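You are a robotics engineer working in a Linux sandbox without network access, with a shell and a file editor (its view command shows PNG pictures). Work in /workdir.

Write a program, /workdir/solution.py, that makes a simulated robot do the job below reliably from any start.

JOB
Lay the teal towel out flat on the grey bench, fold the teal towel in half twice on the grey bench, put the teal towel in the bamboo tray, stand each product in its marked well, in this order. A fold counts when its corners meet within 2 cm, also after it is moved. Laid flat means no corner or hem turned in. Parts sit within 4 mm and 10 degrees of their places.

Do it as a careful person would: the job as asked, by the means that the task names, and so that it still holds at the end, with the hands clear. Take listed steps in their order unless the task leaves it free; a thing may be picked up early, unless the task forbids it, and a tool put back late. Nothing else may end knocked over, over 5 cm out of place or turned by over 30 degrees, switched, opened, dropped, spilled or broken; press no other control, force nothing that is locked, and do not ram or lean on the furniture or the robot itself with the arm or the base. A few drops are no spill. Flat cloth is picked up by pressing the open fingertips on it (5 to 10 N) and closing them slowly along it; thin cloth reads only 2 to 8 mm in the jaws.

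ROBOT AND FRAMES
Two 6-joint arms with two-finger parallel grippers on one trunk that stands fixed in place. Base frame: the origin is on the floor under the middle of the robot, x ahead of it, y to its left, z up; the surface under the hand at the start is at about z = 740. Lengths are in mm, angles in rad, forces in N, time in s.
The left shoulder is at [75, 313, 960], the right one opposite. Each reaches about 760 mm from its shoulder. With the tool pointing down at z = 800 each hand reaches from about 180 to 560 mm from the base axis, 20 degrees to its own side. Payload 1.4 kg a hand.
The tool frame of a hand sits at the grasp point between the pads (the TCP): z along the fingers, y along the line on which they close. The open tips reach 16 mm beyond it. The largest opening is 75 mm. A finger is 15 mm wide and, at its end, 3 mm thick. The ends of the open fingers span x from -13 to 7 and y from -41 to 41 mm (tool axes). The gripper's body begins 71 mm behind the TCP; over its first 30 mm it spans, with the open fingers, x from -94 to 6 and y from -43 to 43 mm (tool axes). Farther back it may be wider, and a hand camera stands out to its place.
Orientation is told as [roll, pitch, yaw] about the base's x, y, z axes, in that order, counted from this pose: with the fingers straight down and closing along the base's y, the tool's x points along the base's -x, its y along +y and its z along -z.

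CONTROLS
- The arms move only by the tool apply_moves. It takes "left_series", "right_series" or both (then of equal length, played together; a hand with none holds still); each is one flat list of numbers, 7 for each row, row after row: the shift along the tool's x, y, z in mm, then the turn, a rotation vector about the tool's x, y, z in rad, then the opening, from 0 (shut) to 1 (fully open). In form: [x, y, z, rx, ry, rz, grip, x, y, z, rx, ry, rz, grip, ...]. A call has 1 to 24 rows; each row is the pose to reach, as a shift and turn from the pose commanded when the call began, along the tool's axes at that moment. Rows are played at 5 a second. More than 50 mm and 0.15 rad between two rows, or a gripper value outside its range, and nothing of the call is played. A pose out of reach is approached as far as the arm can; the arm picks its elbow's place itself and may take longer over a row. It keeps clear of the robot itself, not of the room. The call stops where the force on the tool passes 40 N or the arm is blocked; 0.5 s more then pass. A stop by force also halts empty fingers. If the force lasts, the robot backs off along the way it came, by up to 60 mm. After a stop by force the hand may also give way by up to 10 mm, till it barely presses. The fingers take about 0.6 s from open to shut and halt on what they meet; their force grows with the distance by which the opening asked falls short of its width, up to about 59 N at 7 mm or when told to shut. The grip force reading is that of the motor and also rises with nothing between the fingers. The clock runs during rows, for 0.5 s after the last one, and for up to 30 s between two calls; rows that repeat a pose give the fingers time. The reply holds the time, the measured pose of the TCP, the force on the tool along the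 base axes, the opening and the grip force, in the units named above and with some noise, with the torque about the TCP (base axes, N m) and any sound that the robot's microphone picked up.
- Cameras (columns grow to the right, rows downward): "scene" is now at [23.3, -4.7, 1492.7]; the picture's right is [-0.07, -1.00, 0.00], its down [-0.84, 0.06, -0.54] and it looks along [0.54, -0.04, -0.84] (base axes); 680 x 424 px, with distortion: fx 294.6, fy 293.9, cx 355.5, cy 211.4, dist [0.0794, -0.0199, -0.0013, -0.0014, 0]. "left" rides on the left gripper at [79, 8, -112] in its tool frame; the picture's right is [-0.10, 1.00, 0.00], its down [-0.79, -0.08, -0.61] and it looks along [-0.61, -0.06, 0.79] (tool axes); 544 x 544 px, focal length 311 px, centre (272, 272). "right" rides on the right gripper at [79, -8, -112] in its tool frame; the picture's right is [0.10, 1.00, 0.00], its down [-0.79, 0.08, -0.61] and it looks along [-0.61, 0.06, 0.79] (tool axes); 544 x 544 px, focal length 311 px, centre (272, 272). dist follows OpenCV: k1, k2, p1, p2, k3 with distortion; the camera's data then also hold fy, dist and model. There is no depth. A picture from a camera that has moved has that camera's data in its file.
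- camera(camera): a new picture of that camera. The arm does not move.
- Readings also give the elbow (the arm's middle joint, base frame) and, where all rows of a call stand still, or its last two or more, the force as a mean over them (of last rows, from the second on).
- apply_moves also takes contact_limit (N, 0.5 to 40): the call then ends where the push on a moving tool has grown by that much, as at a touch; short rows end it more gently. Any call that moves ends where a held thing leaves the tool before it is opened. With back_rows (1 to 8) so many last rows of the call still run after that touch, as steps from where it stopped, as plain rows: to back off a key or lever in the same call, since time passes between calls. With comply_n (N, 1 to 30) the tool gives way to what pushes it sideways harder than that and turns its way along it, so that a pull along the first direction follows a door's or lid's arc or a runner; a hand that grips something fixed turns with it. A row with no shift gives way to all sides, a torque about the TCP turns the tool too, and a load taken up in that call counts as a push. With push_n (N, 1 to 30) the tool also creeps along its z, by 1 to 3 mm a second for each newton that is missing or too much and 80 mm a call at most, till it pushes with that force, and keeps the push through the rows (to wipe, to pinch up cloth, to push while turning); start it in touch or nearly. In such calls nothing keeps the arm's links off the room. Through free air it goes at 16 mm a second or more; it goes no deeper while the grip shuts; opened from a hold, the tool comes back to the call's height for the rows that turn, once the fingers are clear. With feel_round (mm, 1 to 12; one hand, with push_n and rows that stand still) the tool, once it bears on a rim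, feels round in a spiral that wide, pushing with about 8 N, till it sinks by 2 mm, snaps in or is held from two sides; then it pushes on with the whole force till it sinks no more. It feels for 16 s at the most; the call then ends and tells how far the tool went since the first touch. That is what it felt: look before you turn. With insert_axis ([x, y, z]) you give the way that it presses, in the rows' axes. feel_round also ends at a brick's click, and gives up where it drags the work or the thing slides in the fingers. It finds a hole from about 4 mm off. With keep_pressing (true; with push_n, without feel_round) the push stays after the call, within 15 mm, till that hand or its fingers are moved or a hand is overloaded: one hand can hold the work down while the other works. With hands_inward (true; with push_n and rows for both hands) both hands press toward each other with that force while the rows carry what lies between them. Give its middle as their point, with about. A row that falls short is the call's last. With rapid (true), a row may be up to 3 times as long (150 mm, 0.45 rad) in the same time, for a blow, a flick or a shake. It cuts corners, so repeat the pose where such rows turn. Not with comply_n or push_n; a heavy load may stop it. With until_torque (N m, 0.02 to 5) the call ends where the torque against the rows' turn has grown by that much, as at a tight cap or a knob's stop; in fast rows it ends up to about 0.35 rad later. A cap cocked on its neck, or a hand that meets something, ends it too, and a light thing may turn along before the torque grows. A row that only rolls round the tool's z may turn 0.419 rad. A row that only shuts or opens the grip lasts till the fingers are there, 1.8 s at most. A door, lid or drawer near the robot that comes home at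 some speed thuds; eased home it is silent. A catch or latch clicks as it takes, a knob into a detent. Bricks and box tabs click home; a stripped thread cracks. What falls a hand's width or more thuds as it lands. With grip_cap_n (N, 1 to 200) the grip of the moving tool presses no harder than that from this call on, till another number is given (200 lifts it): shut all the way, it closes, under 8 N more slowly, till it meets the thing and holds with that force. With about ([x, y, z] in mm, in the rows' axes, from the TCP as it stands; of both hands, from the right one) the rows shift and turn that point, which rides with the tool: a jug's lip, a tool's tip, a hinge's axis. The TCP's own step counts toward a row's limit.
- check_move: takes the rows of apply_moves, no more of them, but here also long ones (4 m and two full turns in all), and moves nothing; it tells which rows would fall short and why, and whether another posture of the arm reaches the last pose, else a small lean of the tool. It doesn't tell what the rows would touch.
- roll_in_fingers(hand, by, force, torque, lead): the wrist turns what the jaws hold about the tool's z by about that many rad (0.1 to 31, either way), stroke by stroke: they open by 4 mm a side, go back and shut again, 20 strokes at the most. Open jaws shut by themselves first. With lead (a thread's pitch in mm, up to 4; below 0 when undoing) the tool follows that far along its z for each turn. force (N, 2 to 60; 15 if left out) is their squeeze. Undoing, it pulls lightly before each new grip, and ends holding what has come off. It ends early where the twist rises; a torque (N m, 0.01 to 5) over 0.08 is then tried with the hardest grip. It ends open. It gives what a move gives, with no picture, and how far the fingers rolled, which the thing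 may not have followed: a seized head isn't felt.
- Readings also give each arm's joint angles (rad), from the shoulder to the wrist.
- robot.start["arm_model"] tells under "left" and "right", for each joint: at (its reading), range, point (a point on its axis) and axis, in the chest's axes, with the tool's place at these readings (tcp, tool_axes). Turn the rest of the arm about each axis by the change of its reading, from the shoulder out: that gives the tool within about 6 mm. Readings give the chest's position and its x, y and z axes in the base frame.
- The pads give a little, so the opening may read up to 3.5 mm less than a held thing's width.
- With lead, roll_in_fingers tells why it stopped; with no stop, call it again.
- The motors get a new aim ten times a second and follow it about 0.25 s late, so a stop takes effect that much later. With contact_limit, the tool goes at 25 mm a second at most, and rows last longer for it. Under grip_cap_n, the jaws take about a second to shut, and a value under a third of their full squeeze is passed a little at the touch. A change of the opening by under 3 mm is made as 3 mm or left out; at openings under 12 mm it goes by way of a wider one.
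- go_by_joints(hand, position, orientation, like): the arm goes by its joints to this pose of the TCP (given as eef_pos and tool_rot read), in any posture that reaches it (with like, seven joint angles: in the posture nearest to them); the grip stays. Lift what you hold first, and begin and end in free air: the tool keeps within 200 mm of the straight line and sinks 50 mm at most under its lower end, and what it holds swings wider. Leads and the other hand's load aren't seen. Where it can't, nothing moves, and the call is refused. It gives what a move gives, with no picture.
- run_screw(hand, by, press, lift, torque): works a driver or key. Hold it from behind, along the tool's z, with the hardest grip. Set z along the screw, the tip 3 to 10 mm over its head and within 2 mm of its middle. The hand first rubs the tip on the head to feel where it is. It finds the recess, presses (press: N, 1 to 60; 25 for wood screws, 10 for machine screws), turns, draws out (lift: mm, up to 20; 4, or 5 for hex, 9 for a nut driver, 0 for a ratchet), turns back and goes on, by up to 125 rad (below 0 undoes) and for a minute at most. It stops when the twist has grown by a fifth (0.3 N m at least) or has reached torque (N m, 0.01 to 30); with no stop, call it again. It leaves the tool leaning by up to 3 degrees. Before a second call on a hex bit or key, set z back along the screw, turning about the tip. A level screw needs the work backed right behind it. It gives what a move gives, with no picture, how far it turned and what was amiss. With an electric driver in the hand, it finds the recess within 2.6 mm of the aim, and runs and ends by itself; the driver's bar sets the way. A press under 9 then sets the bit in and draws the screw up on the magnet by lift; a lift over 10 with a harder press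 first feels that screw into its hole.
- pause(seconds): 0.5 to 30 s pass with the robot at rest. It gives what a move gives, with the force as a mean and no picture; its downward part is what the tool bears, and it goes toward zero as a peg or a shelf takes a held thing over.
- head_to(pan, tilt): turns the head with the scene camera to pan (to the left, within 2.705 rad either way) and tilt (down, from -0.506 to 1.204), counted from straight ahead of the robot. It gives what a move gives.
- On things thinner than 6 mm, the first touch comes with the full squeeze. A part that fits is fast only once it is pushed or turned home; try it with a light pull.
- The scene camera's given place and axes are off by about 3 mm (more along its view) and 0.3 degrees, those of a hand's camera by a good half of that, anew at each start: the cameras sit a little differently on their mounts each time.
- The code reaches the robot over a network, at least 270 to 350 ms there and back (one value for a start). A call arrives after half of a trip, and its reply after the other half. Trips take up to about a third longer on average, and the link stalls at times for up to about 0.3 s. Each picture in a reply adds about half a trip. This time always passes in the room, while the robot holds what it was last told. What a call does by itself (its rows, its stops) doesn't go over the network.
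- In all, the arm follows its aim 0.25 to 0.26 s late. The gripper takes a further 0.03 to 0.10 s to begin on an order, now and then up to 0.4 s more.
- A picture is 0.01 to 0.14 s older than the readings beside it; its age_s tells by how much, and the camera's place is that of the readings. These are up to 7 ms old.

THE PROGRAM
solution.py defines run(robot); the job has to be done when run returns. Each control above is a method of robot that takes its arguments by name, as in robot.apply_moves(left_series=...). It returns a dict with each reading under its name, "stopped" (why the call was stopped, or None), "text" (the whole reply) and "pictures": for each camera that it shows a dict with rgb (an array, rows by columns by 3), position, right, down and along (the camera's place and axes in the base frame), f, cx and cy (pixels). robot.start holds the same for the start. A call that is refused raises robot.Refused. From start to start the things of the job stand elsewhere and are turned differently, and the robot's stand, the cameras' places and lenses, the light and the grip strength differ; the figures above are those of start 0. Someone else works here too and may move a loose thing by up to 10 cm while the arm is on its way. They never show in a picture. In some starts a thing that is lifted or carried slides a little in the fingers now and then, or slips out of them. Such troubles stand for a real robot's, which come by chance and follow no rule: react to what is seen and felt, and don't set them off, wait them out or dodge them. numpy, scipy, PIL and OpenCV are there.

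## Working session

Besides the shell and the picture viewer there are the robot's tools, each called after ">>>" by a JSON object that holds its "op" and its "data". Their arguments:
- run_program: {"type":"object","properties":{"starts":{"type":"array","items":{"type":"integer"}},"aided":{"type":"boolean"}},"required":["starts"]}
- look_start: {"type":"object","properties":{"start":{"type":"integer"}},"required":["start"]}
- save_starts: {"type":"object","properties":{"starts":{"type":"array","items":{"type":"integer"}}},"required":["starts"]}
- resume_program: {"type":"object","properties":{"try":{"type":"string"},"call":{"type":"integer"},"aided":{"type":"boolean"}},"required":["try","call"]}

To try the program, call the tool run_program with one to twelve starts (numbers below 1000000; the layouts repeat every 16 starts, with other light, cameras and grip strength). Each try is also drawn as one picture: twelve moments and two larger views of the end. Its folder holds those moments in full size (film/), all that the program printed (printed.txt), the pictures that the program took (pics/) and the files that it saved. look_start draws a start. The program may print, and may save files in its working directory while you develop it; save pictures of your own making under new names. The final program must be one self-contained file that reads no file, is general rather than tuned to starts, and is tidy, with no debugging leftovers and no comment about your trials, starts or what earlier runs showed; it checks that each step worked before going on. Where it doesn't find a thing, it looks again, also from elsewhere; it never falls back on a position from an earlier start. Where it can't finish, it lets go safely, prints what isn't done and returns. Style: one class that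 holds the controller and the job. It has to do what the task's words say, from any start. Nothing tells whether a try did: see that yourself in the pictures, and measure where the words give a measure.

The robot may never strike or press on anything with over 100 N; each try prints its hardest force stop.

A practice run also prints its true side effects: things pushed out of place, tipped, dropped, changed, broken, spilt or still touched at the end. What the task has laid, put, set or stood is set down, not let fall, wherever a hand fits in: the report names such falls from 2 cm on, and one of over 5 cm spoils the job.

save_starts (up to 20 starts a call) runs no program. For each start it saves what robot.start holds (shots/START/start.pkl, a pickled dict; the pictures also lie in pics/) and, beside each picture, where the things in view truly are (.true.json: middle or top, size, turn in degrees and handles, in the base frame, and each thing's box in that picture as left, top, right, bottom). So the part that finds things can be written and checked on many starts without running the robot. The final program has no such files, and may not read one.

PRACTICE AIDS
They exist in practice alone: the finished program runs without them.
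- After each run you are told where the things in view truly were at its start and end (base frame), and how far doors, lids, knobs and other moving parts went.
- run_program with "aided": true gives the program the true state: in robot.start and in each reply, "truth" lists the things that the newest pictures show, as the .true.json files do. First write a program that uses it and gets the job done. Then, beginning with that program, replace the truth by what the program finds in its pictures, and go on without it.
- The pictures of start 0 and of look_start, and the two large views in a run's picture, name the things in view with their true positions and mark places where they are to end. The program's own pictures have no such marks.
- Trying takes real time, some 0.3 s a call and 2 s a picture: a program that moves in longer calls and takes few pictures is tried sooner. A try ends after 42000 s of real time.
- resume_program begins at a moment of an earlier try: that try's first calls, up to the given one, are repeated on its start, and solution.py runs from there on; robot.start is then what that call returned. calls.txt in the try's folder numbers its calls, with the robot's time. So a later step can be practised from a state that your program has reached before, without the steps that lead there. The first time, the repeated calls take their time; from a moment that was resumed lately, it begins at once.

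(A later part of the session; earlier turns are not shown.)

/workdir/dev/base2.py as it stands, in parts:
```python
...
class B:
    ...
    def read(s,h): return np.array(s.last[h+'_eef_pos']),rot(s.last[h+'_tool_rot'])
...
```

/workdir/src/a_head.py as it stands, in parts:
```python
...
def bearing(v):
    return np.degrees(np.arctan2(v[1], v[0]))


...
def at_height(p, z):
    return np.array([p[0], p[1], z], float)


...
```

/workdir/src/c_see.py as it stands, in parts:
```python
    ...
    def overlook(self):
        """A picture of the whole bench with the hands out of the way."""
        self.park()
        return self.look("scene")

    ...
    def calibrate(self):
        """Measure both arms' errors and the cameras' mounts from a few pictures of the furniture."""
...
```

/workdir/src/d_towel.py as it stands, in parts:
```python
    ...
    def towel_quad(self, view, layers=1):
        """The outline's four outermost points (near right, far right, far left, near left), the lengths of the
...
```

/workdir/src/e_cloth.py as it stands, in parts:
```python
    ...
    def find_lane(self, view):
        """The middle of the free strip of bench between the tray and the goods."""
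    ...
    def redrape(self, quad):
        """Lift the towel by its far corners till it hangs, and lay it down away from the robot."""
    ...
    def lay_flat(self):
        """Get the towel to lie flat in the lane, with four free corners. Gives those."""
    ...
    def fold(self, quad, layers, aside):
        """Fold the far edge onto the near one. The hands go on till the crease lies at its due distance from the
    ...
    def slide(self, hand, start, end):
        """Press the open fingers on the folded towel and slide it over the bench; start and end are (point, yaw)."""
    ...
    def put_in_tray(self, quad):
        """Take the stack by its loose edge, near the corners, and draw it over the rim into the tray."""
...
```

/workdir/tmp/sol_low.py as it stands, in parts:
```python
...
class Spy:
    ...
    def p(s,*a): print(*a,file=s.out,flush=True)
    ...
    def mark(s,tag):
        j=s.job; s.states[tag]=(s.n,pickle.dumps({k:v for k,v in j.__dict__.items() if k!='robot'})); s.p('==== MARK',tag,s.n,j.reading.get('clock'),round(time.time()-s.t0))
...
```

```bash
cd /workdir && cat src/e_cloth.py dev/x10.py dev/dbg.py dev/build.py
```

```text
    # -------------------------------------------------------------- handling the towel

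    def find_lane(self, view):
        """The middle of the free strip of bench between the tray and the goods."""
        grid = ground(200, 520, -500, 450, BENCH + 8, 2)
        pixels = project(view, grid)
        red, green, blue = np.moveaxis(sample(view["rgb"], pixels), -1, 0)
        taken = (red > 1.5 * blue + 0.1) & (sample(view["clear"], pixels) > 0.99)
        ys = np.r_[-500, grid[taken.sum(1) > 2, 0, 1], 450]
        widest = (np.diff(ys) * (ys[:-1] < self.things["bench"][1]) * (ys[1:] > self.things["bench"][1])).argmax()
        margin = min(175, np.diff(ys)[widest] / 2)
        return np.clip(-60, ys[widest] + margin, ys[widest + 1] - margin)

    def pinch_pose(self, hand, point, yaws):
        """The tool's orientation, of these yaws, for a pinch at a point, and its merit; below zero it won't do."""
        options = [(min(self.room(hand, *by_tips(point + lift * UP, facing(yaw, tilt))) for lift in (-10, 70))
                    - 2, yaw, tilt) for yaw in yaws for tilt in (0, 10, -10, 20, -20, 30, -30, 40)]
        room, yaw, tilt = max(options, key=lambda o: min(o[0], 8) - abs(o[2]) / 10 - 3 * yaws.index(o[1]))
        return facing(yaw, tilt), room

    def press(self, spots, opening, depth=14):
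        """Set the fingertips down on the cloth, each hand at its (point, rotation), and press with some 8 N."""
        self.move({hand: [by_tips(p + 14 * UP, R)] for hand, (p, R) in spots.items()}, opening=opening)
        self.move({hand: [by_tips(p + at_height(p - self.tips(hand), -depth), R)] for hand, (p, R) in spots.items()},
                  step=8)

    def pinch(self, spots, opening, depth=14, sweeps=None):
        """Press the open fingers on the cloth and close them slowly along it."""
        self.press(spots, opening, depth)
        pressed = {hand: self.aim(hand) for hand in spots}
        for _ in range(4):
            gaps = {hand: [*np.linspace(self.opening[hand], min(13, self.opening[hand]), 10)[1:], 0, 0] for hand in spots}
            if self.play({hand: [(p - 0.6 * (i % 2) * UP + (sweeps[hand] * (opening - max(gap, 6)) / 2 if sweeps else 0), R, gap) for i, gap in enumerate(gaps[hand])]
                          for hand, (p, R) in pressed.items()}):
                break
            self.opening.update({hand: self.gap(hand) * (self.gap(hand) > 13) for hand in spots})
            self.move({hand: [pose] for hand, pose in pressed.items()}, step=8)

    def holds(self, hand):
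        return self.opening[hand] == 0 and self.gap(hand) > 1.2

    def set_opening(self, hands, opening):
        self.play({hand: [(*self.aim(hand), opening)] for hand in hands})

    def rise(self, hands, by=50):
        """Lift the hands, also where a first call ends because the fingers turn out to be empty."""
        tops = [{hand: (self.tips(hand) + by * UP, self.aim(hand)[1]) for hand in hands}]
        return self.carry(tops, step=25, rest=0) or self.carry(tops, step=25, rest=0)

    def drape(self, stations, **options):
        """Carry the cloth through stations. Tells whether the hands got there and still hold it."""
        return self.carry(stations, **options) and all(self.holds(hand) for hand in stations[0])

    def let_go(self, hands=HANDS, opening=45):
        self.set_opening(hands, opening)
        self.rise(hands, 60)
        self.park(hands)

    def take_corner(self, hand, corner, grips):
        """Pinch a corner, seen as (point, inward bearing, merit), and lift it a little. Gives the grip that held."""
        point, inward, _ = corner
        for attempt, (inset, aside, twist, opening) in enumerate(grips):
            def spot():
                place = point + inset * heading(inward) - aside * SIDE[hand] * heading(inward + 90)
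                return place, *self.pinch_pose(hand, place, [inward + twist * SIDE[hand]])

            place, R, room = spot()
            if room < 0:
                continue
            if self.pose(hand)[0][2] < 830:
                self.move({hand: [by_tips(place + 75 * UP, R)]}, opening=OPEN)
            else:
                self.travel({hand: by_tips(place + 75 * UP, R)}, opening=OPEN)
            near = [c for c in self.towel_corners(self.look(hand))
                    if np.linalg.norm(c[0] - point) < 25 and abs(wrapped(c[1] - inward)) < 30]
            if not near:
                return None
            point, inward, _ = near[0]
            self.pinch({hand: spot()[:2]}, opening)
            self.rise([hand], 45)
            if self.holds(hand):
                return twist
        return None

    def spread(self, corners, shake):
        """Take the towel by two corners, let it hang and lay it down again; with shake it first hangs by one."""
        first = max(corners, key=lambda c: c[2] - abs(wrapped(c[1] - 10)) / 12)
        flip = 180 * (abs(wrapped(first[1] - 35)) > 100)
        twists = {"right": self.take_corner("right", first, [(24, 0, flip, 42), (33, 0, flip, 50), (40, 0, flip, 62)])}
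        if twists["right"] is None:
            return self.let_go(["right"])
        way = [(300, -110, 845, 38, 0), (305, -169, 795, 60, 25)]
        if shake:
            spot = self.tips("right")
            way[:1] = [(spot[0], spot[1] - self.lane, 900, 30, 10), (470, 30, 1100, 45, 45), (420, -20, 960, 50, 25)]
        held = self.drape([{"right": (np.array([x, self.lane + y, z]), facing(yaw, tilt))}
                           for x, y, z, yaw, tilt in way], step=30)

        def adjacent(corner):
            """How much a corner looks like the other end of a hem that leads to the right hand."""
            hem = self.tips("right") - corner[0]
            twist = wrapped(corner[1] - bearing(hem))
            return (corner[2] - 0.4 * min(abs(twist - 45), abs(twist + 45) + 15)
                    - max(0, abs(np.linalg.norm(hem) - 265) - 45) / 3)

        second = max(self.towel_corners(self.look("scene")), key=adjacent, default=None) if held else None
        if second:
            flip = 180 * (abs(wrapped(second[1] + 35)) > 100)
            grips = [(28, 14, 45, 42), (28, 14, 45, 46), (33, 0, 0, 54)] if not flip else [(26, 0, 180, 44)] * 2
            twists["left"] = self.take_corner("left", second, grips)
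        if twists.get("left") is None:
            self.carry([{"right": (at_height(self.tips("right"), CLOTH + 10), self.aim("right")[1])}], step=20)
            return self.let_go()
        half = np.clip(np.linalg.norm(self.tips("left") - self.tips("right")) / 2 - 3, 105, 130)

        def hem(x, z, reach):
            return {hand: (np.array([x, self.lane + half * SIDE[hand], z]),
                           leaning(leaning(facing((twists[hand] % 180 * 0.9 - 52) * SIDE[hand]), -90 * SIDE[hand], 17),
                                   0, reach)) for hand in HANDS}

        self.carry([hem(330, 880, 10), hem(450, 1025, 25), hem(530, 1045, 38)], step=30)
        self.lay_down([hem(440, 890, 20), hem(325, 778, 5), hem(275, 757, -5), hem(250, 753, -12), hem(250, 741, -12)])

    def lay_down(self, stations):
        """Lay the hanging towel down along stations, also if one hand has lost it, and let go."""
        if not self.carry(stations, step=20):
            self.carry(stations[1:], step=20)
        self.let_go()

    def redrape(self, quad):
        """Lift the towel by its far corners till it hangs, and lay it down away from the robot."""
        across = unit(quad[2] - quad[1])
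        along = np.cross(UP, across)
        insets = self.take_edge({"right": (quad[1], along, across), "left": (quad[2], along, -across)}, 1)
        if insets is None:
            return self.let_go()
        half = (TOWEL - sum(insets.values())) / 2 - 6

        def hem(x, z):
            return {hand: (np.array([x, self.lane + half * SIDE[hand], z]), facing(-90 * SIDE[hand])) for hand in HANDS}

        self.carry([hem(470, 830), hem(370, 1030), hem(275, 1050)], step=30)
        self.lay_down([hem(330, 920), hem(440, 800), hem(495, 762), hem(505, 750)])

    def smooth(self, quad):
        """Draw the two near corners towards the robot and apart, with the shut fingers pressing on them."""
        spots, ends = {}, {}
        for hand, corner in (("right", quad[0]), ("left", quad[3])):
            R = leaning(leaning(facing(-60 * SIDE[hand]), -90 * SIDE[hand], 10), 0, -8)
            spots[hand] = corner + 28 * unit(quad.mean(0) - corner), R
            ends[hand] = by_tips((225, self.lane + 141 * SIDE[hand], CLOTH - 13), R)
        if self.travel({hand: by_tips(p + 50 * UP, R) for hand, (p, R) in spots.items()}, opening=0):
            self.press(spots, 0, 12)
            self.move({hand: [pose] for hand, pose in ends.items()}, step=10)
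            self.rise(HANDS, 60)

    def lay_flat(self):
        """Get the towel to lie flat in the lane, with four free corners. Gives those."""
        smoothed = spreads = 0
        for _ in range(20):
            view = self.overlook()
            quad, sides, area = self.towel_quad(view)
            corners = self.towel_corners(view)
            free = [any(np.linalg.norm(point - q) < 15 and abs(wrapped(inward - bearing(quad.mean(0) - q))) < 25
                        and merit > 0 for point, inward, merit in corners) for q in quad]
            self.robot.p('FLAT', round(area, 3), sides.round(), free, quad[[0, 3], :2].round().tolist())
            in_lane = (abs(quad[[0, 3], :2] - [(220, self.lane - 157), (220, self.lane + 157)]) < 35).all()
            if area > 0.955 and all(free) and sides.min() > 290 and in_lane:
                return quad
            if area > 0.85 and smoothed < 1 + all(free):
                smoothed += 1
                self.smooth(quad)
                continue
            smoothed = 0
            if area > 0.6 and free[1] and free[2] and 250 < sides[1] < 335 and not (free[0] and free[3]):
                self.redrape(quad)
            elif corners:
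                self.spread(corners, spreads > 0 and area < 0.7)
                spreads += 1
        raise Unfinished("the towel won't lie flat")

    def take_edge(self, grips, layers):
        """Pinch and raise corners that lie in so many layers; a grip is (corner, along, across), two directions
        into the cloth, and the fingers close along the first. Gives how far across each hand holds, or None."""
        back, across_by, opening, roll = PINCHES[layers]
        insets = {}
        for attempt in range(3):
            def spots(height):
                return {hand: (at_height(corner + (back + 2 * attempt) * along + across_by * across,
                                         BENCH + 4.5 * layers + height),
                               leaning(facing(bearing(across)), bearing(along), roll))
                        for hand, (corner, along, across) in grips.items() if hand not in insets}

            if attempt:
                self.shift(spots(0), 30 * UP, opening=OPEN)
            elif not self.travel(self.station(spots(60)), opening=OPEN):
                return None
            for hand in spots(0):
                corner, along, across = grips[hand]
                corner = self.towel_end(self.look(hand), corner, -along, across, 4.5 * layers)
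                if corner is None:
                    return None
                grips[hand] = corner, along, across
            poses = self.station({**{hand: (self.tips(hand), self.aim(hand)[1]) for hand in insets}, **spots(0)})
            poses = {hand: poses[hand] for hand in spots(0)}
            self.pinch({hand: (p + TIP * R[:, 2], R) for hand, (p, R) in poses.items()}, opening + 6 * attempt,
                       14 + 4 * (layers == 4), {hand: grips[hand][1] for hand in poses})
            taken = {hand: (self.tips(hand) - grips[hand][0]) @ grips[hand][2] for hand in poses}
            self.rise(list(poses), 28)
            insets.update({hand: inset for hand, inset in taken.items() if self.holds(hand)})
            if len(insets) == len(grips):
                return insets
        return None

    def fold(self, quad, layers, aside):
        """Fold the far edge onto the near one. The hands go on till the crease lies at its due distance from the
        near corners, then open and brush the hem flat. Tells whether that went as it should."""
        z = BENCH + 4.5 * layers
        along = unit(quad[0] + quad[3] - quad[1] - quad[2])
        across = {hand: SIDE[hand] * np.cross(UP, along) for hand in HANDS}
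        insets = self.take_edge({"right": (quad[1], along, across["right"]), "left": (quad[2], along, across["left"])},
                                layers)
        if insets is None:
            self.let_go()
            return False
        drawn = np.clip(268 - quad[[0, 3], 0].min(), 0, 70)  # lifting the far edge draws the towel off the robot
        ends = {"right": quad[0] - drawn * along, "left": quad[3] - drawn * along}
        short = dict.fromkeys(HANDS, 85)

        def station(before, height, trail=10):
            return {hand: (at_height(ends[hand] - (short[hand] + before) * along + insets[hand] * across[hand] + aside,
                                     z + height), leaning(facing(bearing(across[hand])), bearing(-along), trail))
                    for hand in HANDS}

        low = 20 + 6 * layers
        held = self.drape([station(195 - drawn, 25 + drawn, 0), station(85, 80, 0), station(35, 55), station(0, low)],
                          step=14)
        for _ in range(6):
            advance = {}
            for hand in HANDS if held else ():
                view = self.look(hand)
                corner = self.towel_end(view, ends[hand], along, across[hand], 4.5 * layers)
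                crease = self.towel_end(view, ends[hand] - 165 * along, -along, across[hand], 6 + 8 * layers)
                if corner is None or crease is None:
                    held = False
                    break
                advance[hand] = np.clip(1.7 * ((corner - crease) @ along - FOLD_WIDTH[layers]), 0, 30)
                self.robot.p('W', hand, corner, ((corner - crease) @ along).round(1), (self.tips(hand) - corner).round(), insets[hand].round())
                short[hand] += (corner - ends[hand]) @ along - advance[hand]
                ends[hand] = corner
            if not held or max(advance.values()) < 4 or min(short.values()) < 0:
                break
            held = self.drape([station(0, low)], step=8)
        brush = 8 + 6 * layers
        self.carry([station(-5, brush + 3, 15)], step=8)
        self.set_opening(HANDS, 36)
        self.carry([station(-20, brush, 5), station(-48, brush, 0), station(-48, 70, 0)], step=10)
        return held

    def slide(self, hand, start, end):
        """Press the open fingers on the folded towel and slide it over the bench; start and end are (point, yaw)."""
        self.travel(self.station({hand: (start[0] + 45 * UP, facing(start[1]))}), opening=OPEN)
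        self.press({hand: (start[0], facing(start[1]))}, OPEN, 9)
        z = self.aim(hand)[0][2] - TIP
        self.carry([{hand: (at_height(start[0] + share * (end[0] - start[0]), z),
                            facing(start[1] + share * (end[1] - start[1])))} for share in (0.25, 0.5, 0.75, 1)], step=12)
        self.rise([hand], 60)

    def put_in_tray(self, quad):
        """Take the stack by its loose edge, near the corners, and draw it over the rim into the tray."""
        along, across = unit(quad[3] - quad[0]), unit(quad[1] - quad[0])
        insets = self.take_edge({"right": (quad[0], along, across)}, 4)
        if insets is None:
            self.let_go(["right"])
            return False
        tray = self.things["tray"]
        yaw = (tray[2] + 45) % 90 - 45

        def station(back, z):
            return {"right": (at_height(tray, z) + back * heading(yaw + 90) + (insets["right"] - 78) * heading(yaw),
                              leaning(facing(yaw), yaw + 90, 30))}

        ok = self.drape([{"right": (at_height(self.tips("right"), 790), self.aim("right")[1])},
                         station(110, 815), station(-30, 805), station(-55, 765)], step=12)
        self.let_go(["right"], 55)
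        return ok
def tw(j,s,tag,n=1):
    j.park(); v=j.look('scene'); t=s.truth['teal towel']; c=np.array(t['own_corners']); q,a=j.towel_quad(v,740+4*n); s.mark(tag)
    L=np.linalg.norm(q-np.roll(q,-1,0),axis=1).astype(int).tolist()
    if tag[0]=='s': print(tag,t['lies_open'],round(a/315**2,2),end=' | '); return q,a
    if tag in('f1','turned'): x=[(c[1]-c[0]).astype(int).tolist(),(c[2]-c[3]).astype(int).tolist()]
    else:
        x=(c-c[3])[[2,1,0]].astype(int).tolist()+[int(np.linalg.norm(c[:,None,:2]-c[:,:2],axis=-1).max())]
    print(tag,str(x).replace(' ',''),L,end=' | '); return q,a
def main(j,s):
    stage=STAGE
    if not STATE:
        s.p('cal',j.calibrate().round(2).tolist(),j.things); j.park(); j.lane=j.find_lane(j.look('scene')); s.p('lane',j.lane); s.mark('cal')
    if stage<1:
        if not j.spread(): tw(j,s,'sfail'); return
        q,a=tw(j,s,'spread'); j.smooth(q)
    if stage<2:
        q,a=tw(j,s,'smooth')
        if a<.95*315**2: return
        if not j.fold(q,1,np.array([0,7,0])): print('nofold')
    if stage<3:
        q,a=tw(j,s,'f1',2)
        if a>.6*315**2: return
        c=at_height(q.mean(0),749); a=bearing(q[2]+q[3]-q[0]-q[1])-90; j.slide('right',(c,a-10),(np.array([385,j.lane,749.]),80),OPEN)
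    if stage<4:
        q,a=tw(j,s,'turned',2)
        if not j.fold(q,2,0): print('nofold')
    q,a=tw(j,s,'f2',3)
    if a>.32*315**2: return
    j.put_in_tray(q); tw(j,s,'tray',4)
STAGE=0

import pickle, time, traceback
np.set_printoptions(suppress=True,linewidth=220,precision=1)
class Spy:
    def __init__(s,robot): s.r=robot; s.start=robot.start; s.Refused=robot.Refused; s.log=[]; s.n=0; s.truth={}; s.job=None; s.out=open('out.txt','w'); s.states={}; s.t0=time.time()
    def p(s,*a): print(*a,file=s.out,flush=True)
    def __getattr__(s,name):
        def f(**k):
            import sys
            fr=sys._getframe(1); where=[]
            while fr and len(where)<7: where.append(fr.f_code.co_name); fr=fr.f_back
            where=[w for w in where if w not in('play','move','f','run','main','<module>','<dictcomp>','<listcomp>')][:3]
            r=getattr(s.r,name)(**k); s.n+=1; j=s.job
            s.log.append((name,k,r,j and pickle.dumps((j.errors,j.mounts,j.things,j.products)),where,s.n))
            for t in r.get('truth',[]): s.truth[t['name']]=t
            if name=='camera':
                t={t['name']:t for t in r.get('truth',[])}.get('teal towel')
                s.p(s.n,'cam',k['camera'],'/'.join(where),*([np.array(t['own_corners']).astype(int).tolist(),t['top_z'],t['lies_open']] if t and SHOW_TOWEL else []))
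            if name=='apply_moves' and j:
                old=j.reading; j.reading=r
                x=[l for l in r['text'].split('\n') if l and not l.startswith(('left_','right_','clock','chest','head','left joints','right joints'))]
                for h in HANDS:
                    if h+'_series' in k:
                        p,R=j.pose(h); q,Q=j.aim(h)
                        s.p(s.n,r['clock'],'/'.join(where),h[0],'tips',j.tips(h),'err',p-q,np.degrees(rotvec(R@Q.T)),'F',r[h+'_contact_force'],'gap',r[h+'_finger_gap'])
                if x: s.p('     >>',x)
                j.reading=old
            return r
        return f
    def mark(s,tag):
        j=s.job; s.states[tag]=(s.n,pickle.dumps({k:v for k,v in j.__dict__.items() if k!='robot'})); s.p('==== MARK',tag,s.n,j.reading.get('clock'),round(time.time()-s.t0))
    def save(s):
        pickle.dump((s.start,s.log),open('log.pkl','wb')); pickle.dump(s.states,open('states.pkl','wb'))
SHOW_TOWEL=True
def run(robot):
    spy=Spy(robot); global STATE; STATE=None
    if STATES and robot.start.get('clock',1)>0:
        def far(st):
            r=pickle.loads(st[1])['reading']
            if 'left_eef_pos' in robot.start: return sum(np.abs(np.array(r[k])-robot.start[k]).sum() for k in('left_eef_pos','right_eef_pos','clock'))
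            return np.abs(np.array(next(iter(robot.start['pictures'].values()))['position'])-pickle.loads(st[1]).get('_eye',0)).sum()
        STATE=min(STATES,key=far); spy.p('RESUME',STATE[2],far(STATE),list(robot.start)[:8])
    if STATE:
        j=Job.__new__(Job); j.__dict__.update(pickle.loads(STATE[1])); j.robot=spy; spy.n=STATE[0]
    else: j=Job(spy)
    spy.job=j
    try: main(j,spy)
    except Exception as e: print('EXC',repr(e)[:150]); spy.p(traceback.format_exc())
    spy.save()
"build.py EXPERIMENT [RUNPREFIX MARK] -> solution.py"
import sys,glob,pickle
src=''.join(open(f).read() for f in sorted(glob.glob('/workdir/src/*.py')))
if len(sys.argv)>1:
    S=[]
    for pre,mark in zip(sys.argv[2::2],sys.argv[3::2]):
        for d in sorted(glob.glob(f'/workdir/runs/{pre}*')):
            try: st=pickle.load(open(d+'/states.pkl','rb')).get(mark)
            except Exception: continue
            if st:
                calls={int(l.split()[0]):l for l in open(d+'/calls.txt') if l[0].isdigit()}; n=st[0]
                while 'camera' in calls.get(n,''): n-=1
                S.append((n,st[1],d.split('/')[-1])); print(d.split('/')[-1],n,end='; ')
    src+=f'\nSTATES={S!r}\n'+open('/workdir/dev/dbg.py').read()+open(f'/workdir/dev/{sys.argv[1]}.py').read()
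compile(src,'s','exec'); open('/workdir/solution.py','w').write(src)
```

```bash
cd /workdir && python3 - <<'E'
import re
s=open('src/e_cloth.py').read()
s=s.replace("""        smoothed = spreads = 0
""","""        smoothed = spreads = redrapes = 0
""")
s=s.replace("""            if area > 0.6 and free[1] and free[2] and 250 < sides[1] < 335 and not (free[0] and free[3]):
                self.redrape(quad)
""","""            if area > 0.6 and free[1] and free[2] and min(sides[3], 290) < sides[1] < 335 and redrapes <= spreads:
                self.redrape(quad)
                redrapes += 1
""")
open('src/e_cloth.py','w').write(s)
E
cat > dev/x10.py <<'E'
def tw(j,s,tag,n=1):
    v=j.overlook(); t=s.truth['teal towel']; c=np.array(t['own_corners']); q,L,a=j.towel_quad(v,n); s.mark(tag)
    L=L.astype(int).tolist()
    if tag[0]=='s': print(tag,t['lies_open'],round(a,2),int(j.reading['clock']),end=' | '); return q,a
    if tag in('f1','turned'):
        k=min(((0,1,3,2),(0,3,1,2)),key=lambda k:np.linalg.norm(c[k[0]]-c[k[1]]))
        x=[(c[k[1]]-c[k[0]]).astype(int).tolist(),(c[k[3]]-c[k[2]]).astype(int).tolist()]
    else:
        x=(c-c[3])[[2,1,0]].astype(int).tolist()+[int(np.linalg.norm(c[:,None,:2]-c[:,:2],axis=-1).max())]
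    print(tag,str(x).replace(' ',''),str(L).replace(' ',''),end=' | '); return q,a
def main(j,s):
    stage=STAGE
    if not STATE:
        s.p('cal',j.calibrate().round(2).tolist(),j.things); j.lane=j.find_lane(j.overlook()); s.p('lane',j.lane); s.mark('cal')
    if stage<1: j.lay_flat()
    if stage<2:
        q,a=tw(j,s,'smooth')
        if not j.fold(q,1,np.array([0,7,0])): print('nofold')
    if stage<3:
        q,a=tw(j,s,'f1',2)
        if a>.6: return
        c=at_height(q.mean(0),749); a=bearing(q[2]+q[3]-q[0]-q[1])-90; j.slide('right',(c,a-10),(np.array([385,j.lane,749.]),88))
    if stage<4:
        q,a=tw(j,s,'turned',2)
        if not j.fold(q,2,0): print('nofold')
    q,a=tw(j,s,'f2',3)
    if a>.32: return
    j.put_in_tray(q); tw(j,s,'tray',4)
STAGE=0
E
python3 dev/build.py x10
```

```text
(no output)
```

>>> {"op": "run_program", "data": {"starts": [14,15,27,28,30,31], "aided": true}}

```text
start 14: the program ran to its end; ended at 240 s after 115 calls; force stops 0; side effects: none; picture: runs/040_start14/film.png
truly, at the start (base frame, mm): teal towel middle [404.0, 1.0, 758.0], its own corners [[280.0, -23.0, 743.0], [403.0, -98.0, 743.0], [526.0, -28.0, 743.0], [370.0, 110.0, 743.0]], 35% lying open; grey bench top [600.0, -55.0, 740.0], turned -90.0 degrees; facial tray top [448.0, -450.0, 745.0], turned -80.0 degrees; facial caddy middle [658.0, 205.0, 750.0], turned 89.0 degrees; small cleanser bottle middle [487.0, 266.0, 792.0], turned -91.0 degrees; small toner bottle middle [486.0, 198.0, 788.0], turned -91.0 degrees; small serum bottle middle [488.0, 334.0, 781.0], turned -91.0 degrees; small mask jar middle [418.0, 199.0, 769.0], turned -91.0 degrees; small cream jar middle [420.0, 335.0, 768.0], turned -91.0 degrees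; small eye gel vial middle [419.0, 267.0, 776.0], turned -91.0 degrees; goods board middle [453.0, 267.0, 744.0], turned -91.0 degrees
truly, at the end (base frame, mm): teal towel middle [441.0, -467.0, 757.0], its own corners [[417.0, -553.0, 775.0], [407.0, -549.0, 768.0], [366.0, -558.0, 753.0], [379.0, -555.0, 749.0]], 30% lying open; grey bench top [600.0, -55.0, 740.0], turned -90.0 degrees; facial tray top [448.0, -450.0, 745.0], turned -80.0 degrees; facial caddy middle [658.0, 205.0, 750.0], turned 89.0 degrees; small cleanser bottle middle [487.0, 266.0, 792.0], turned -91.0 degrees; small toner bottle middle [486.0, 198.0, 788.0], turned -91.0 degrees; small serum bottle middle [488.0, 334.0, 781.0], turned -91.0 degrees; small mask jar middle [418.0, 199.0, 769.0], turned -91.0 degrees; small cream jar middle [420.0, 335.0, 768.0], turned -91.0 degrees; small eye gel vial middle [419.0, 267.0, 776.0], turned -91.0 degrees; bamboo tray middle [448.0, -450.0, 751.0], turned -80.0 degrees; goods board middle [453.0, 267.0, 744.0], turned -91.0 degrees
smooth 0.99 1.0 99 | f1 [[11,11,15],[9,-1,14]] [153,319,155,309] | turned [[-10,10,11],[2,10,13]] [312,150,314,154] | f2 [[-2,8,10],[41,14,26],[50,12,32],52] [133,157,114,154] | tray [[-13,-3,4],[28,6,19],[38,2,26],51] [162,162,164,155] |

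start 15: the program ran to its end; ended at 243 s after 115 calls; force stops 0; side effects: none; picture: runs/040_start15/film.png
truly, at the start (base frame, mm): teal towel middle [404.0, 1.0, 758.0], its own corners [[280.0, -23.0, 743.0], [403.0, -98.0, 743.0], [526.0, -28.0, 743.0], [370.0, 110.0, 743.0]], 35% lying open; grey bench top [600.0, -55.0, 740.0], turned -90.0 degrees; facial tray top [351.0, -432.0, 745.0], turned -81.0 degrees; facial caddy middle [666.0, 119.0, 750.0], turned 67.0 degrees; small cleanser bottle middle [485.0, 246.0, 792.0], turned -91.0 degrees; small toner bottle middle [484.0, 178.0, 788.0], turned -91.0 degrees; small serum bottle middle [486.0, 314.0, 781.0], turned -91.0 degrees; small mask jar middle [416.0, 179.0, 769.0], turned -91.0 degrees; small cream jar middle [418.0, 315.0, 768.0], turned -91.0 degrees; small eye gel vial middle [417.0, 247.0, 776.0], turned -91.0 degrees; goods board middle [451.0, 247.0, 744.0], turned -91.0 degrees; bamboo tray middle [351.0, -432.0, 751.0], turned -81.0 degrees
truly, at the end (base frame, mm): teal towel middle [323.0, -440.0, 758.0], its own corners [[290.0, -524.0, 766.0], [262.0, -517.0, 753.0], [239.0, -506.0, 772.0], [265.0, -452.0, 748.0]], 30% lying open; grey bench top [600.0, -55.0, 740.0], turned -90.0 degrees; facial tray top [351.0, -432.0, 745.0], turned -81.0 degrees; facial caddy middle [666.0, 119.0, 750.0], turned 67.0 degrees; small cleanser bottle middle [485.0, 246.0, 792.0], turned -91.0 degrees; small toner bottle middle [484.0, 178.0, 788.0], turned -91.0 degrees; small serum bottle middle [486.0, 314.0, 781.0], turned -91.0 degrees; small mask jar middle [416.0, 179.0, 769.0], turned -91.0 degrees; small cream jar middle [418.0, 315.0, 768.0],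 turned -91.0 degrees; small eye gel vial middle [417.0, 247.0, 776.0], turned -91.0 degrees; bamboo tray middle [351.0, -432.0, 751.0], turned -81.0 degrees; goods board middle [451.0, 247.0, 744.0], turned -91.0 degrees
smooth 0.98 0.98 102 | f1 [[4,7,11],[4,4,10]] [151,312,146,312] | turned [[-6,4,11],[-4,4,10]] [308,147,311,151] | f2 [[-6,2,7],[22,0,36],[48,-1,41],54] [124,155,120,153] | tray [[-26,-54,24],[-3,-65,5],[25,-72,18],76] [165,158,167,159] |

start 27: the program ran to its end; ended at 240 s after 118 calls; force stops 0; side effects: none; picture: runs/040_start27/film.png
truly, at the start (base frame, mm): teal towel middle [404.0, 1.0, 758.0], its own corners [[280.0, -23.0, 743.0], [403.0, -98.0, 743.0], [526.0, -28.0, 743.0], [370.0, 110.0, 743.0]], 35% lying open; grey bench top [600.0, -55.0, 740.0], turned -90.0 degrees; facial tray top [324.0, -349.0, 745.0], turned -85.0 degrees; facial caddy middle [637.0, 149.0, 750.0], turned 8.0 degrees; small cleanser bottle middle [469.0, 241.0, 792.0], turned -84.0 degrees; small toner bottle middle [476.0, 174.0, 788.0], turned -84.0 degrees; small serum bottle middle [453.0, 383.0, 752.0], turned -172.0 degrees; small mask jar middle [408.0, 167.0, 769.0], turned -84.0 degrees; small cream jar middle [394.0, 302.0, 768.0], turned -84.0 degrees; small eye gel vial middle [401.0, 234.0, 776.0], turned -84.0 degrees; goods board middle [435.0, 238.0, 744.0], turned -84.0 degrees; bamboo tray middle [324.0, -349.0, 751.0], turned -85.0 degrees
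truly, at the end (base frame, mm): teal towel middle [308.0, -352.0, 758.0], its own corners [[271.0, -437.0, 762.0], [250.0, -435.0, 753.0], [224.0, -420.0, 754.0], [220.0, -404.0, 749.0]], 29% lying open; grey bench top [600.0, -55.0, 740.0], turned -90.0 degrees; facial tray top [324.0, -349.0, 745.0], turned -85.0 degrees; facial caddy middle [637.0, 149.0, 750.0], turned 8.0 degrees; small cleanser bottle middle [469.0, 241.0, 792.0], turned -84.0 degrees; small toner bottle middle [476.0, 174.0, 788.0], turned -84.0 degrees; small serum bottle middle [453.0, 383.0, 752.0], turned -172.0 degrees; small mask jar middle [408.0, 167.0, 769.0], turned -84.0 degrees; small cream jar middle [394.0, 302.0, 768.0], turned -84.0 degrees; small eye gel vial middle [401.0, 234.0, 776.0], turned -84.0 degrees; bamboo tray middle [324.0, -349.0, 751.0], turned -85.0 degrees; goods board middle [435.0, 238.0, 744.0], turned -84.0 degrees
smooth 1.0 0.99 97 | f1 [[3,6,9],[1,5,11]] [152,314,148,311] | turned [[-6,4,10],[-4,2,10]] [307,149,309,152] | f2 [[-5,-1,6],[29,2,23],[52,0,28],57] [135,155,131,153] | tray [[4,-16,5],[30,-31,4],[51,-33,13],60] [154,165,166,150] |

start 28: the program ran to its end; ended at 218 s after 104 calls; force stops 0; side effects: none; picture: runs/040_start28/film.png
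truly, at the start (base frame, mm): teal towel middle [404.0, -49.0, 758.0], its own corners [[280.0, -73.0, 743.0], [403.0, -148.0, 743.0], [526.0, -78.0, 743.0], [370.0, 60.0, 743.0]], 35% lying open; grey bench top [600.0, -105.0, 740.0], turned -90.0 degrees; facial tray top [449.0, -420.0, 745.0], turned -120.0 degrees; facial caddy middle [647.0, 179.0, 750.0], turned 140.0 degrees; small cleanser bottle middle [469.0, 192.0, 792.0], turned -101.0 degrees; small toner bottle middle [456.0, 125.0, 788.0], turned -101.0 degrees; small serum bottle middle [482.0, 259.0, 781.0], turned -101.0 degrees; small mask jar middle [389.0, 138.0, 769.0], turned -101.0 degrees; small cream jar middle [415.0, 271.0, 768.0], turned -101.0 degrees; small eye gel vial middle [402.0, 204.0, 776.0], turned -101.0 degrees; bamboo tray middle [449.0, -420.0, 751.0], turned -120.0 degrees; goods board middle [436.0, 198.0, 744.0], turned -101.0 degrees
truly, at the end (base frame, mm): teal towel middle [415.0, -75.0, 743.0], its own corners [[232.0, -203.0, 747.0], [542.0, -252.0, 743.0], [601.0, 45.0, 743.0], [293.0, 107.0, 743.0]], 100% lying open; grey bench top [600.0, -105.0, 740.0], turned -90.0 degrees; facial tray top [449.0, -420.0, 745.0], turned -120.0 degrees; facial caddy middle [647.0, 179.0, 750.0], turned 140.0 degrees; small cleanser bottle middle [469.0, 192.0, 792.0], turned -101.0 degrees; small toner bottle middle [456.0, 125.0, 788.0], turned -101.0 degrees; small serum bottle middle [482.0, 259.0, 781.0], turned -101.0 degrees; small mask jar middle [389.0, 138.0, 769.0], turned -101.0 degrees; small cream jar middle [415.0, 271.0, 768.0], turned -101.0 degrees; small eye gel vial middle [402.0, 204.0, 776.0], turned -101.0 degrees; bamboo tray middle [449.0,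 -420.0, 751.0], turned -120.0 degrees; goods board middle [436.0, 198.0, 744.0], turned -101.0 degrees
smooth 0.99 0.99 174 | nofold
f1 [[310,-49,-4],[308,-62,0]] [305,298,308,309] |

start 30: the program ran to its end; ended at 220 s after 106 calls; force stops 0; side effects: none; picture: runs/040_start30/film.png
truly, at the start (base frame, mm): teal towel middle [404.0, 1.0, 758.0], its own corners [[280.0, -23.0, 743.0], [403.0, -98.0, 743.0], [526.0, -28.0, 743.0], [370.0, 110.0, 743.0]], 35% lying open; grey bench top [600.0, -55.0, 740.0], turned -90.0 degrees; facial tray top [448.0, -450.0, 745.0], turned -80.0 degrees; facial caddy middle [658.0, 205.0, 750.0], turned 89.0 degrees; small cleanser bottle middle [487.0, 266.0, 792.0], turned -91.0 degrees; small toner bottle middle [486.0, 198.0, 788.0], turned -91.0 degrees; small serum bottle middle [488.0, 334.0, 781.0], turned -91.0 degrees; small mask jar middle [418.0, 199.0, 769.0], turned -91.0 degrees; small cream jar middle [420.0, 335.0, 768.0], turned -91.0 degrees; small eye gel vial middle [419.0, 267.0, 776.0], turned -91.0 degrees; goods board middle [453.0, 267.0, 744.0], turned -91.0 degrees; bamboo tray middle [448.0, -450.0, 751.0], turned -80.0 degrees
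truly, at the end (base frame, mm): teal towel middle [416.0, -457.0, 760.0], its own corners [[398.0, -541.0, 785.0], [379.0, -542.0, 776.0], [350.0, -547.0, 765.0], [363.0, -548.0, 748.0]], 28% lying open; grey bench top [600.0, -55.0, 740.0], turned -90.0 degrees; facial tray top [448.0, -450.0, 745.0], turned -80.0 degrees; facial caddy middle [658.0, 205.0, 750.0], turned 89.0 degrees; small cleanser bottle middle [487.0, 266.0, 792.0], turned -91.0 degrees; small toner bottle middle [486.0, 198.0, 788.0], turned -91.0 degrees; small serum bottle middle [488.0, 334.0, 781.0], turned -91.0 degrees; small mask jar middle [418.0, 199.0, 769.0], turned -91.0 degrees; small cream jar middle [420.0, 335.0, 768.0], turned -91.0 degrees; small eye gel vial middle [419.0, 267.0, 776.0], turned -91.0 degrees; bamboo tray middle [448.0, -450.0, 751.0], turned -80.0 degrees; goods board middle [453.0, 267.0, 744.0], turned -91.0 degrees
smooth 0.97 0.98 77 | f1 [[6,9,9],[8,-1,21]] [151,317,153,309] | turned [[-9,7,9],[1,6,17]] [311,149,311,153] | f2 [[-7,5,13],[27,9,33],[48,4,34],55] [134,156,123,152] | tray [[-13,1,17],[16,6,28],[35,7,37],48] [148,176,154,144] |

start 31: the program ran to its end; ended at 227 s after 109 calls; force stops 0; side effects: none; picture: runs/040_start31/film.png
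truly, at the start (base frame, mm): teal towel middle [404.0, 1.0, 758.0], its own corners [[280.0, -23.0, 743.0], [403.0, -98.0, 743.0], [526.0, -28.0, 743.0], [370.0, 110.0, 743.0]], 35% lying open; grey bench top [600.0, -55.0, 740.0], turned -90.0 degrees; facial tray top [351.0, -433.0, 745.0], turned -81.0 degrees; facial caddy middle [666.0, 118.0, 750.0], turned 67.0 degrees; small cleanser bottle middle [485.0, 246.0, 792.0], turned -91.0 degrees; small toner bottle middle [484.0, 178.0, 788.0], turned -91.0 degrees; small serum bottle middle [486.0, 314.0, 781.0], turned -91.0 degrees; small mask jar middle [416.0, 179.0, 769.0], turned -91.0 degrees; small cream jar middle [418.0, 315.0, 768.0], turned -91.0 degrees; small eye gel vial middle [417.0, 247.0, 776.0], turned -91.0 degrees; bamboo tray middle [351.0, -433.0, 751.0], turned -81.0 degrees; goods board middle [451.0, 246.0, 744.0], turned -91.0 degrees
truly, at the end (base frame, mm): teal towel middle [344.0, -425.0, 758.0], its own corners [[317.0, -525.0, 759.0], [322.0, -521.0, 753.0], [259.0, -478.0, 755.0], [287.0, -526.0, 750.0]], 30% lying open; grey bench top [600.0, -55.0, 740.0], turned -90.0 degrees; facial tray top [351.0, -433.0, 745.0], turned -81.0 degrees; facial caddy middle [666.0, 118.0, 750.0], turned 67.0 degrees; small cleanser bottle middle [485.0, 246.0, 792.0], turned -91.0 degrees; small toner bottle middle [484.0, 178.0, 788.0], turned -91.0 degrees; small serum bottle middle [486.0, 314.0, 781.0], turned -91.0 degrees; small mask jar middle [416.0, 179.0, 769.0], turned -91.0 degrees; small cream jar middle [418.0, 315.0, 768.0], turned -91.0 degrees; small eye gel vial middle [417.0, 247.0, 776.0], turned -91.0 degrees; bamboo tray middle [351.0, -433.0, 751.0], turned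 -81.0 degrees; goods board middle [451.0, 246.0, 744.0], turned -91.0 degrees
smooth 0.98 0.98 96 | f1 [[4,17,13],[53,32,9]] [150,311,155,305] | turned [[-16,7,12],[-20,59,9]] [301,146,309,173] | f2 [[-12,61,5],[28,8,5],[25,6,10],66] [162,161,154,173] | tray [[-28,48,5],[35,5,3],[30,1,9],76] [135,171,151,168] |
```

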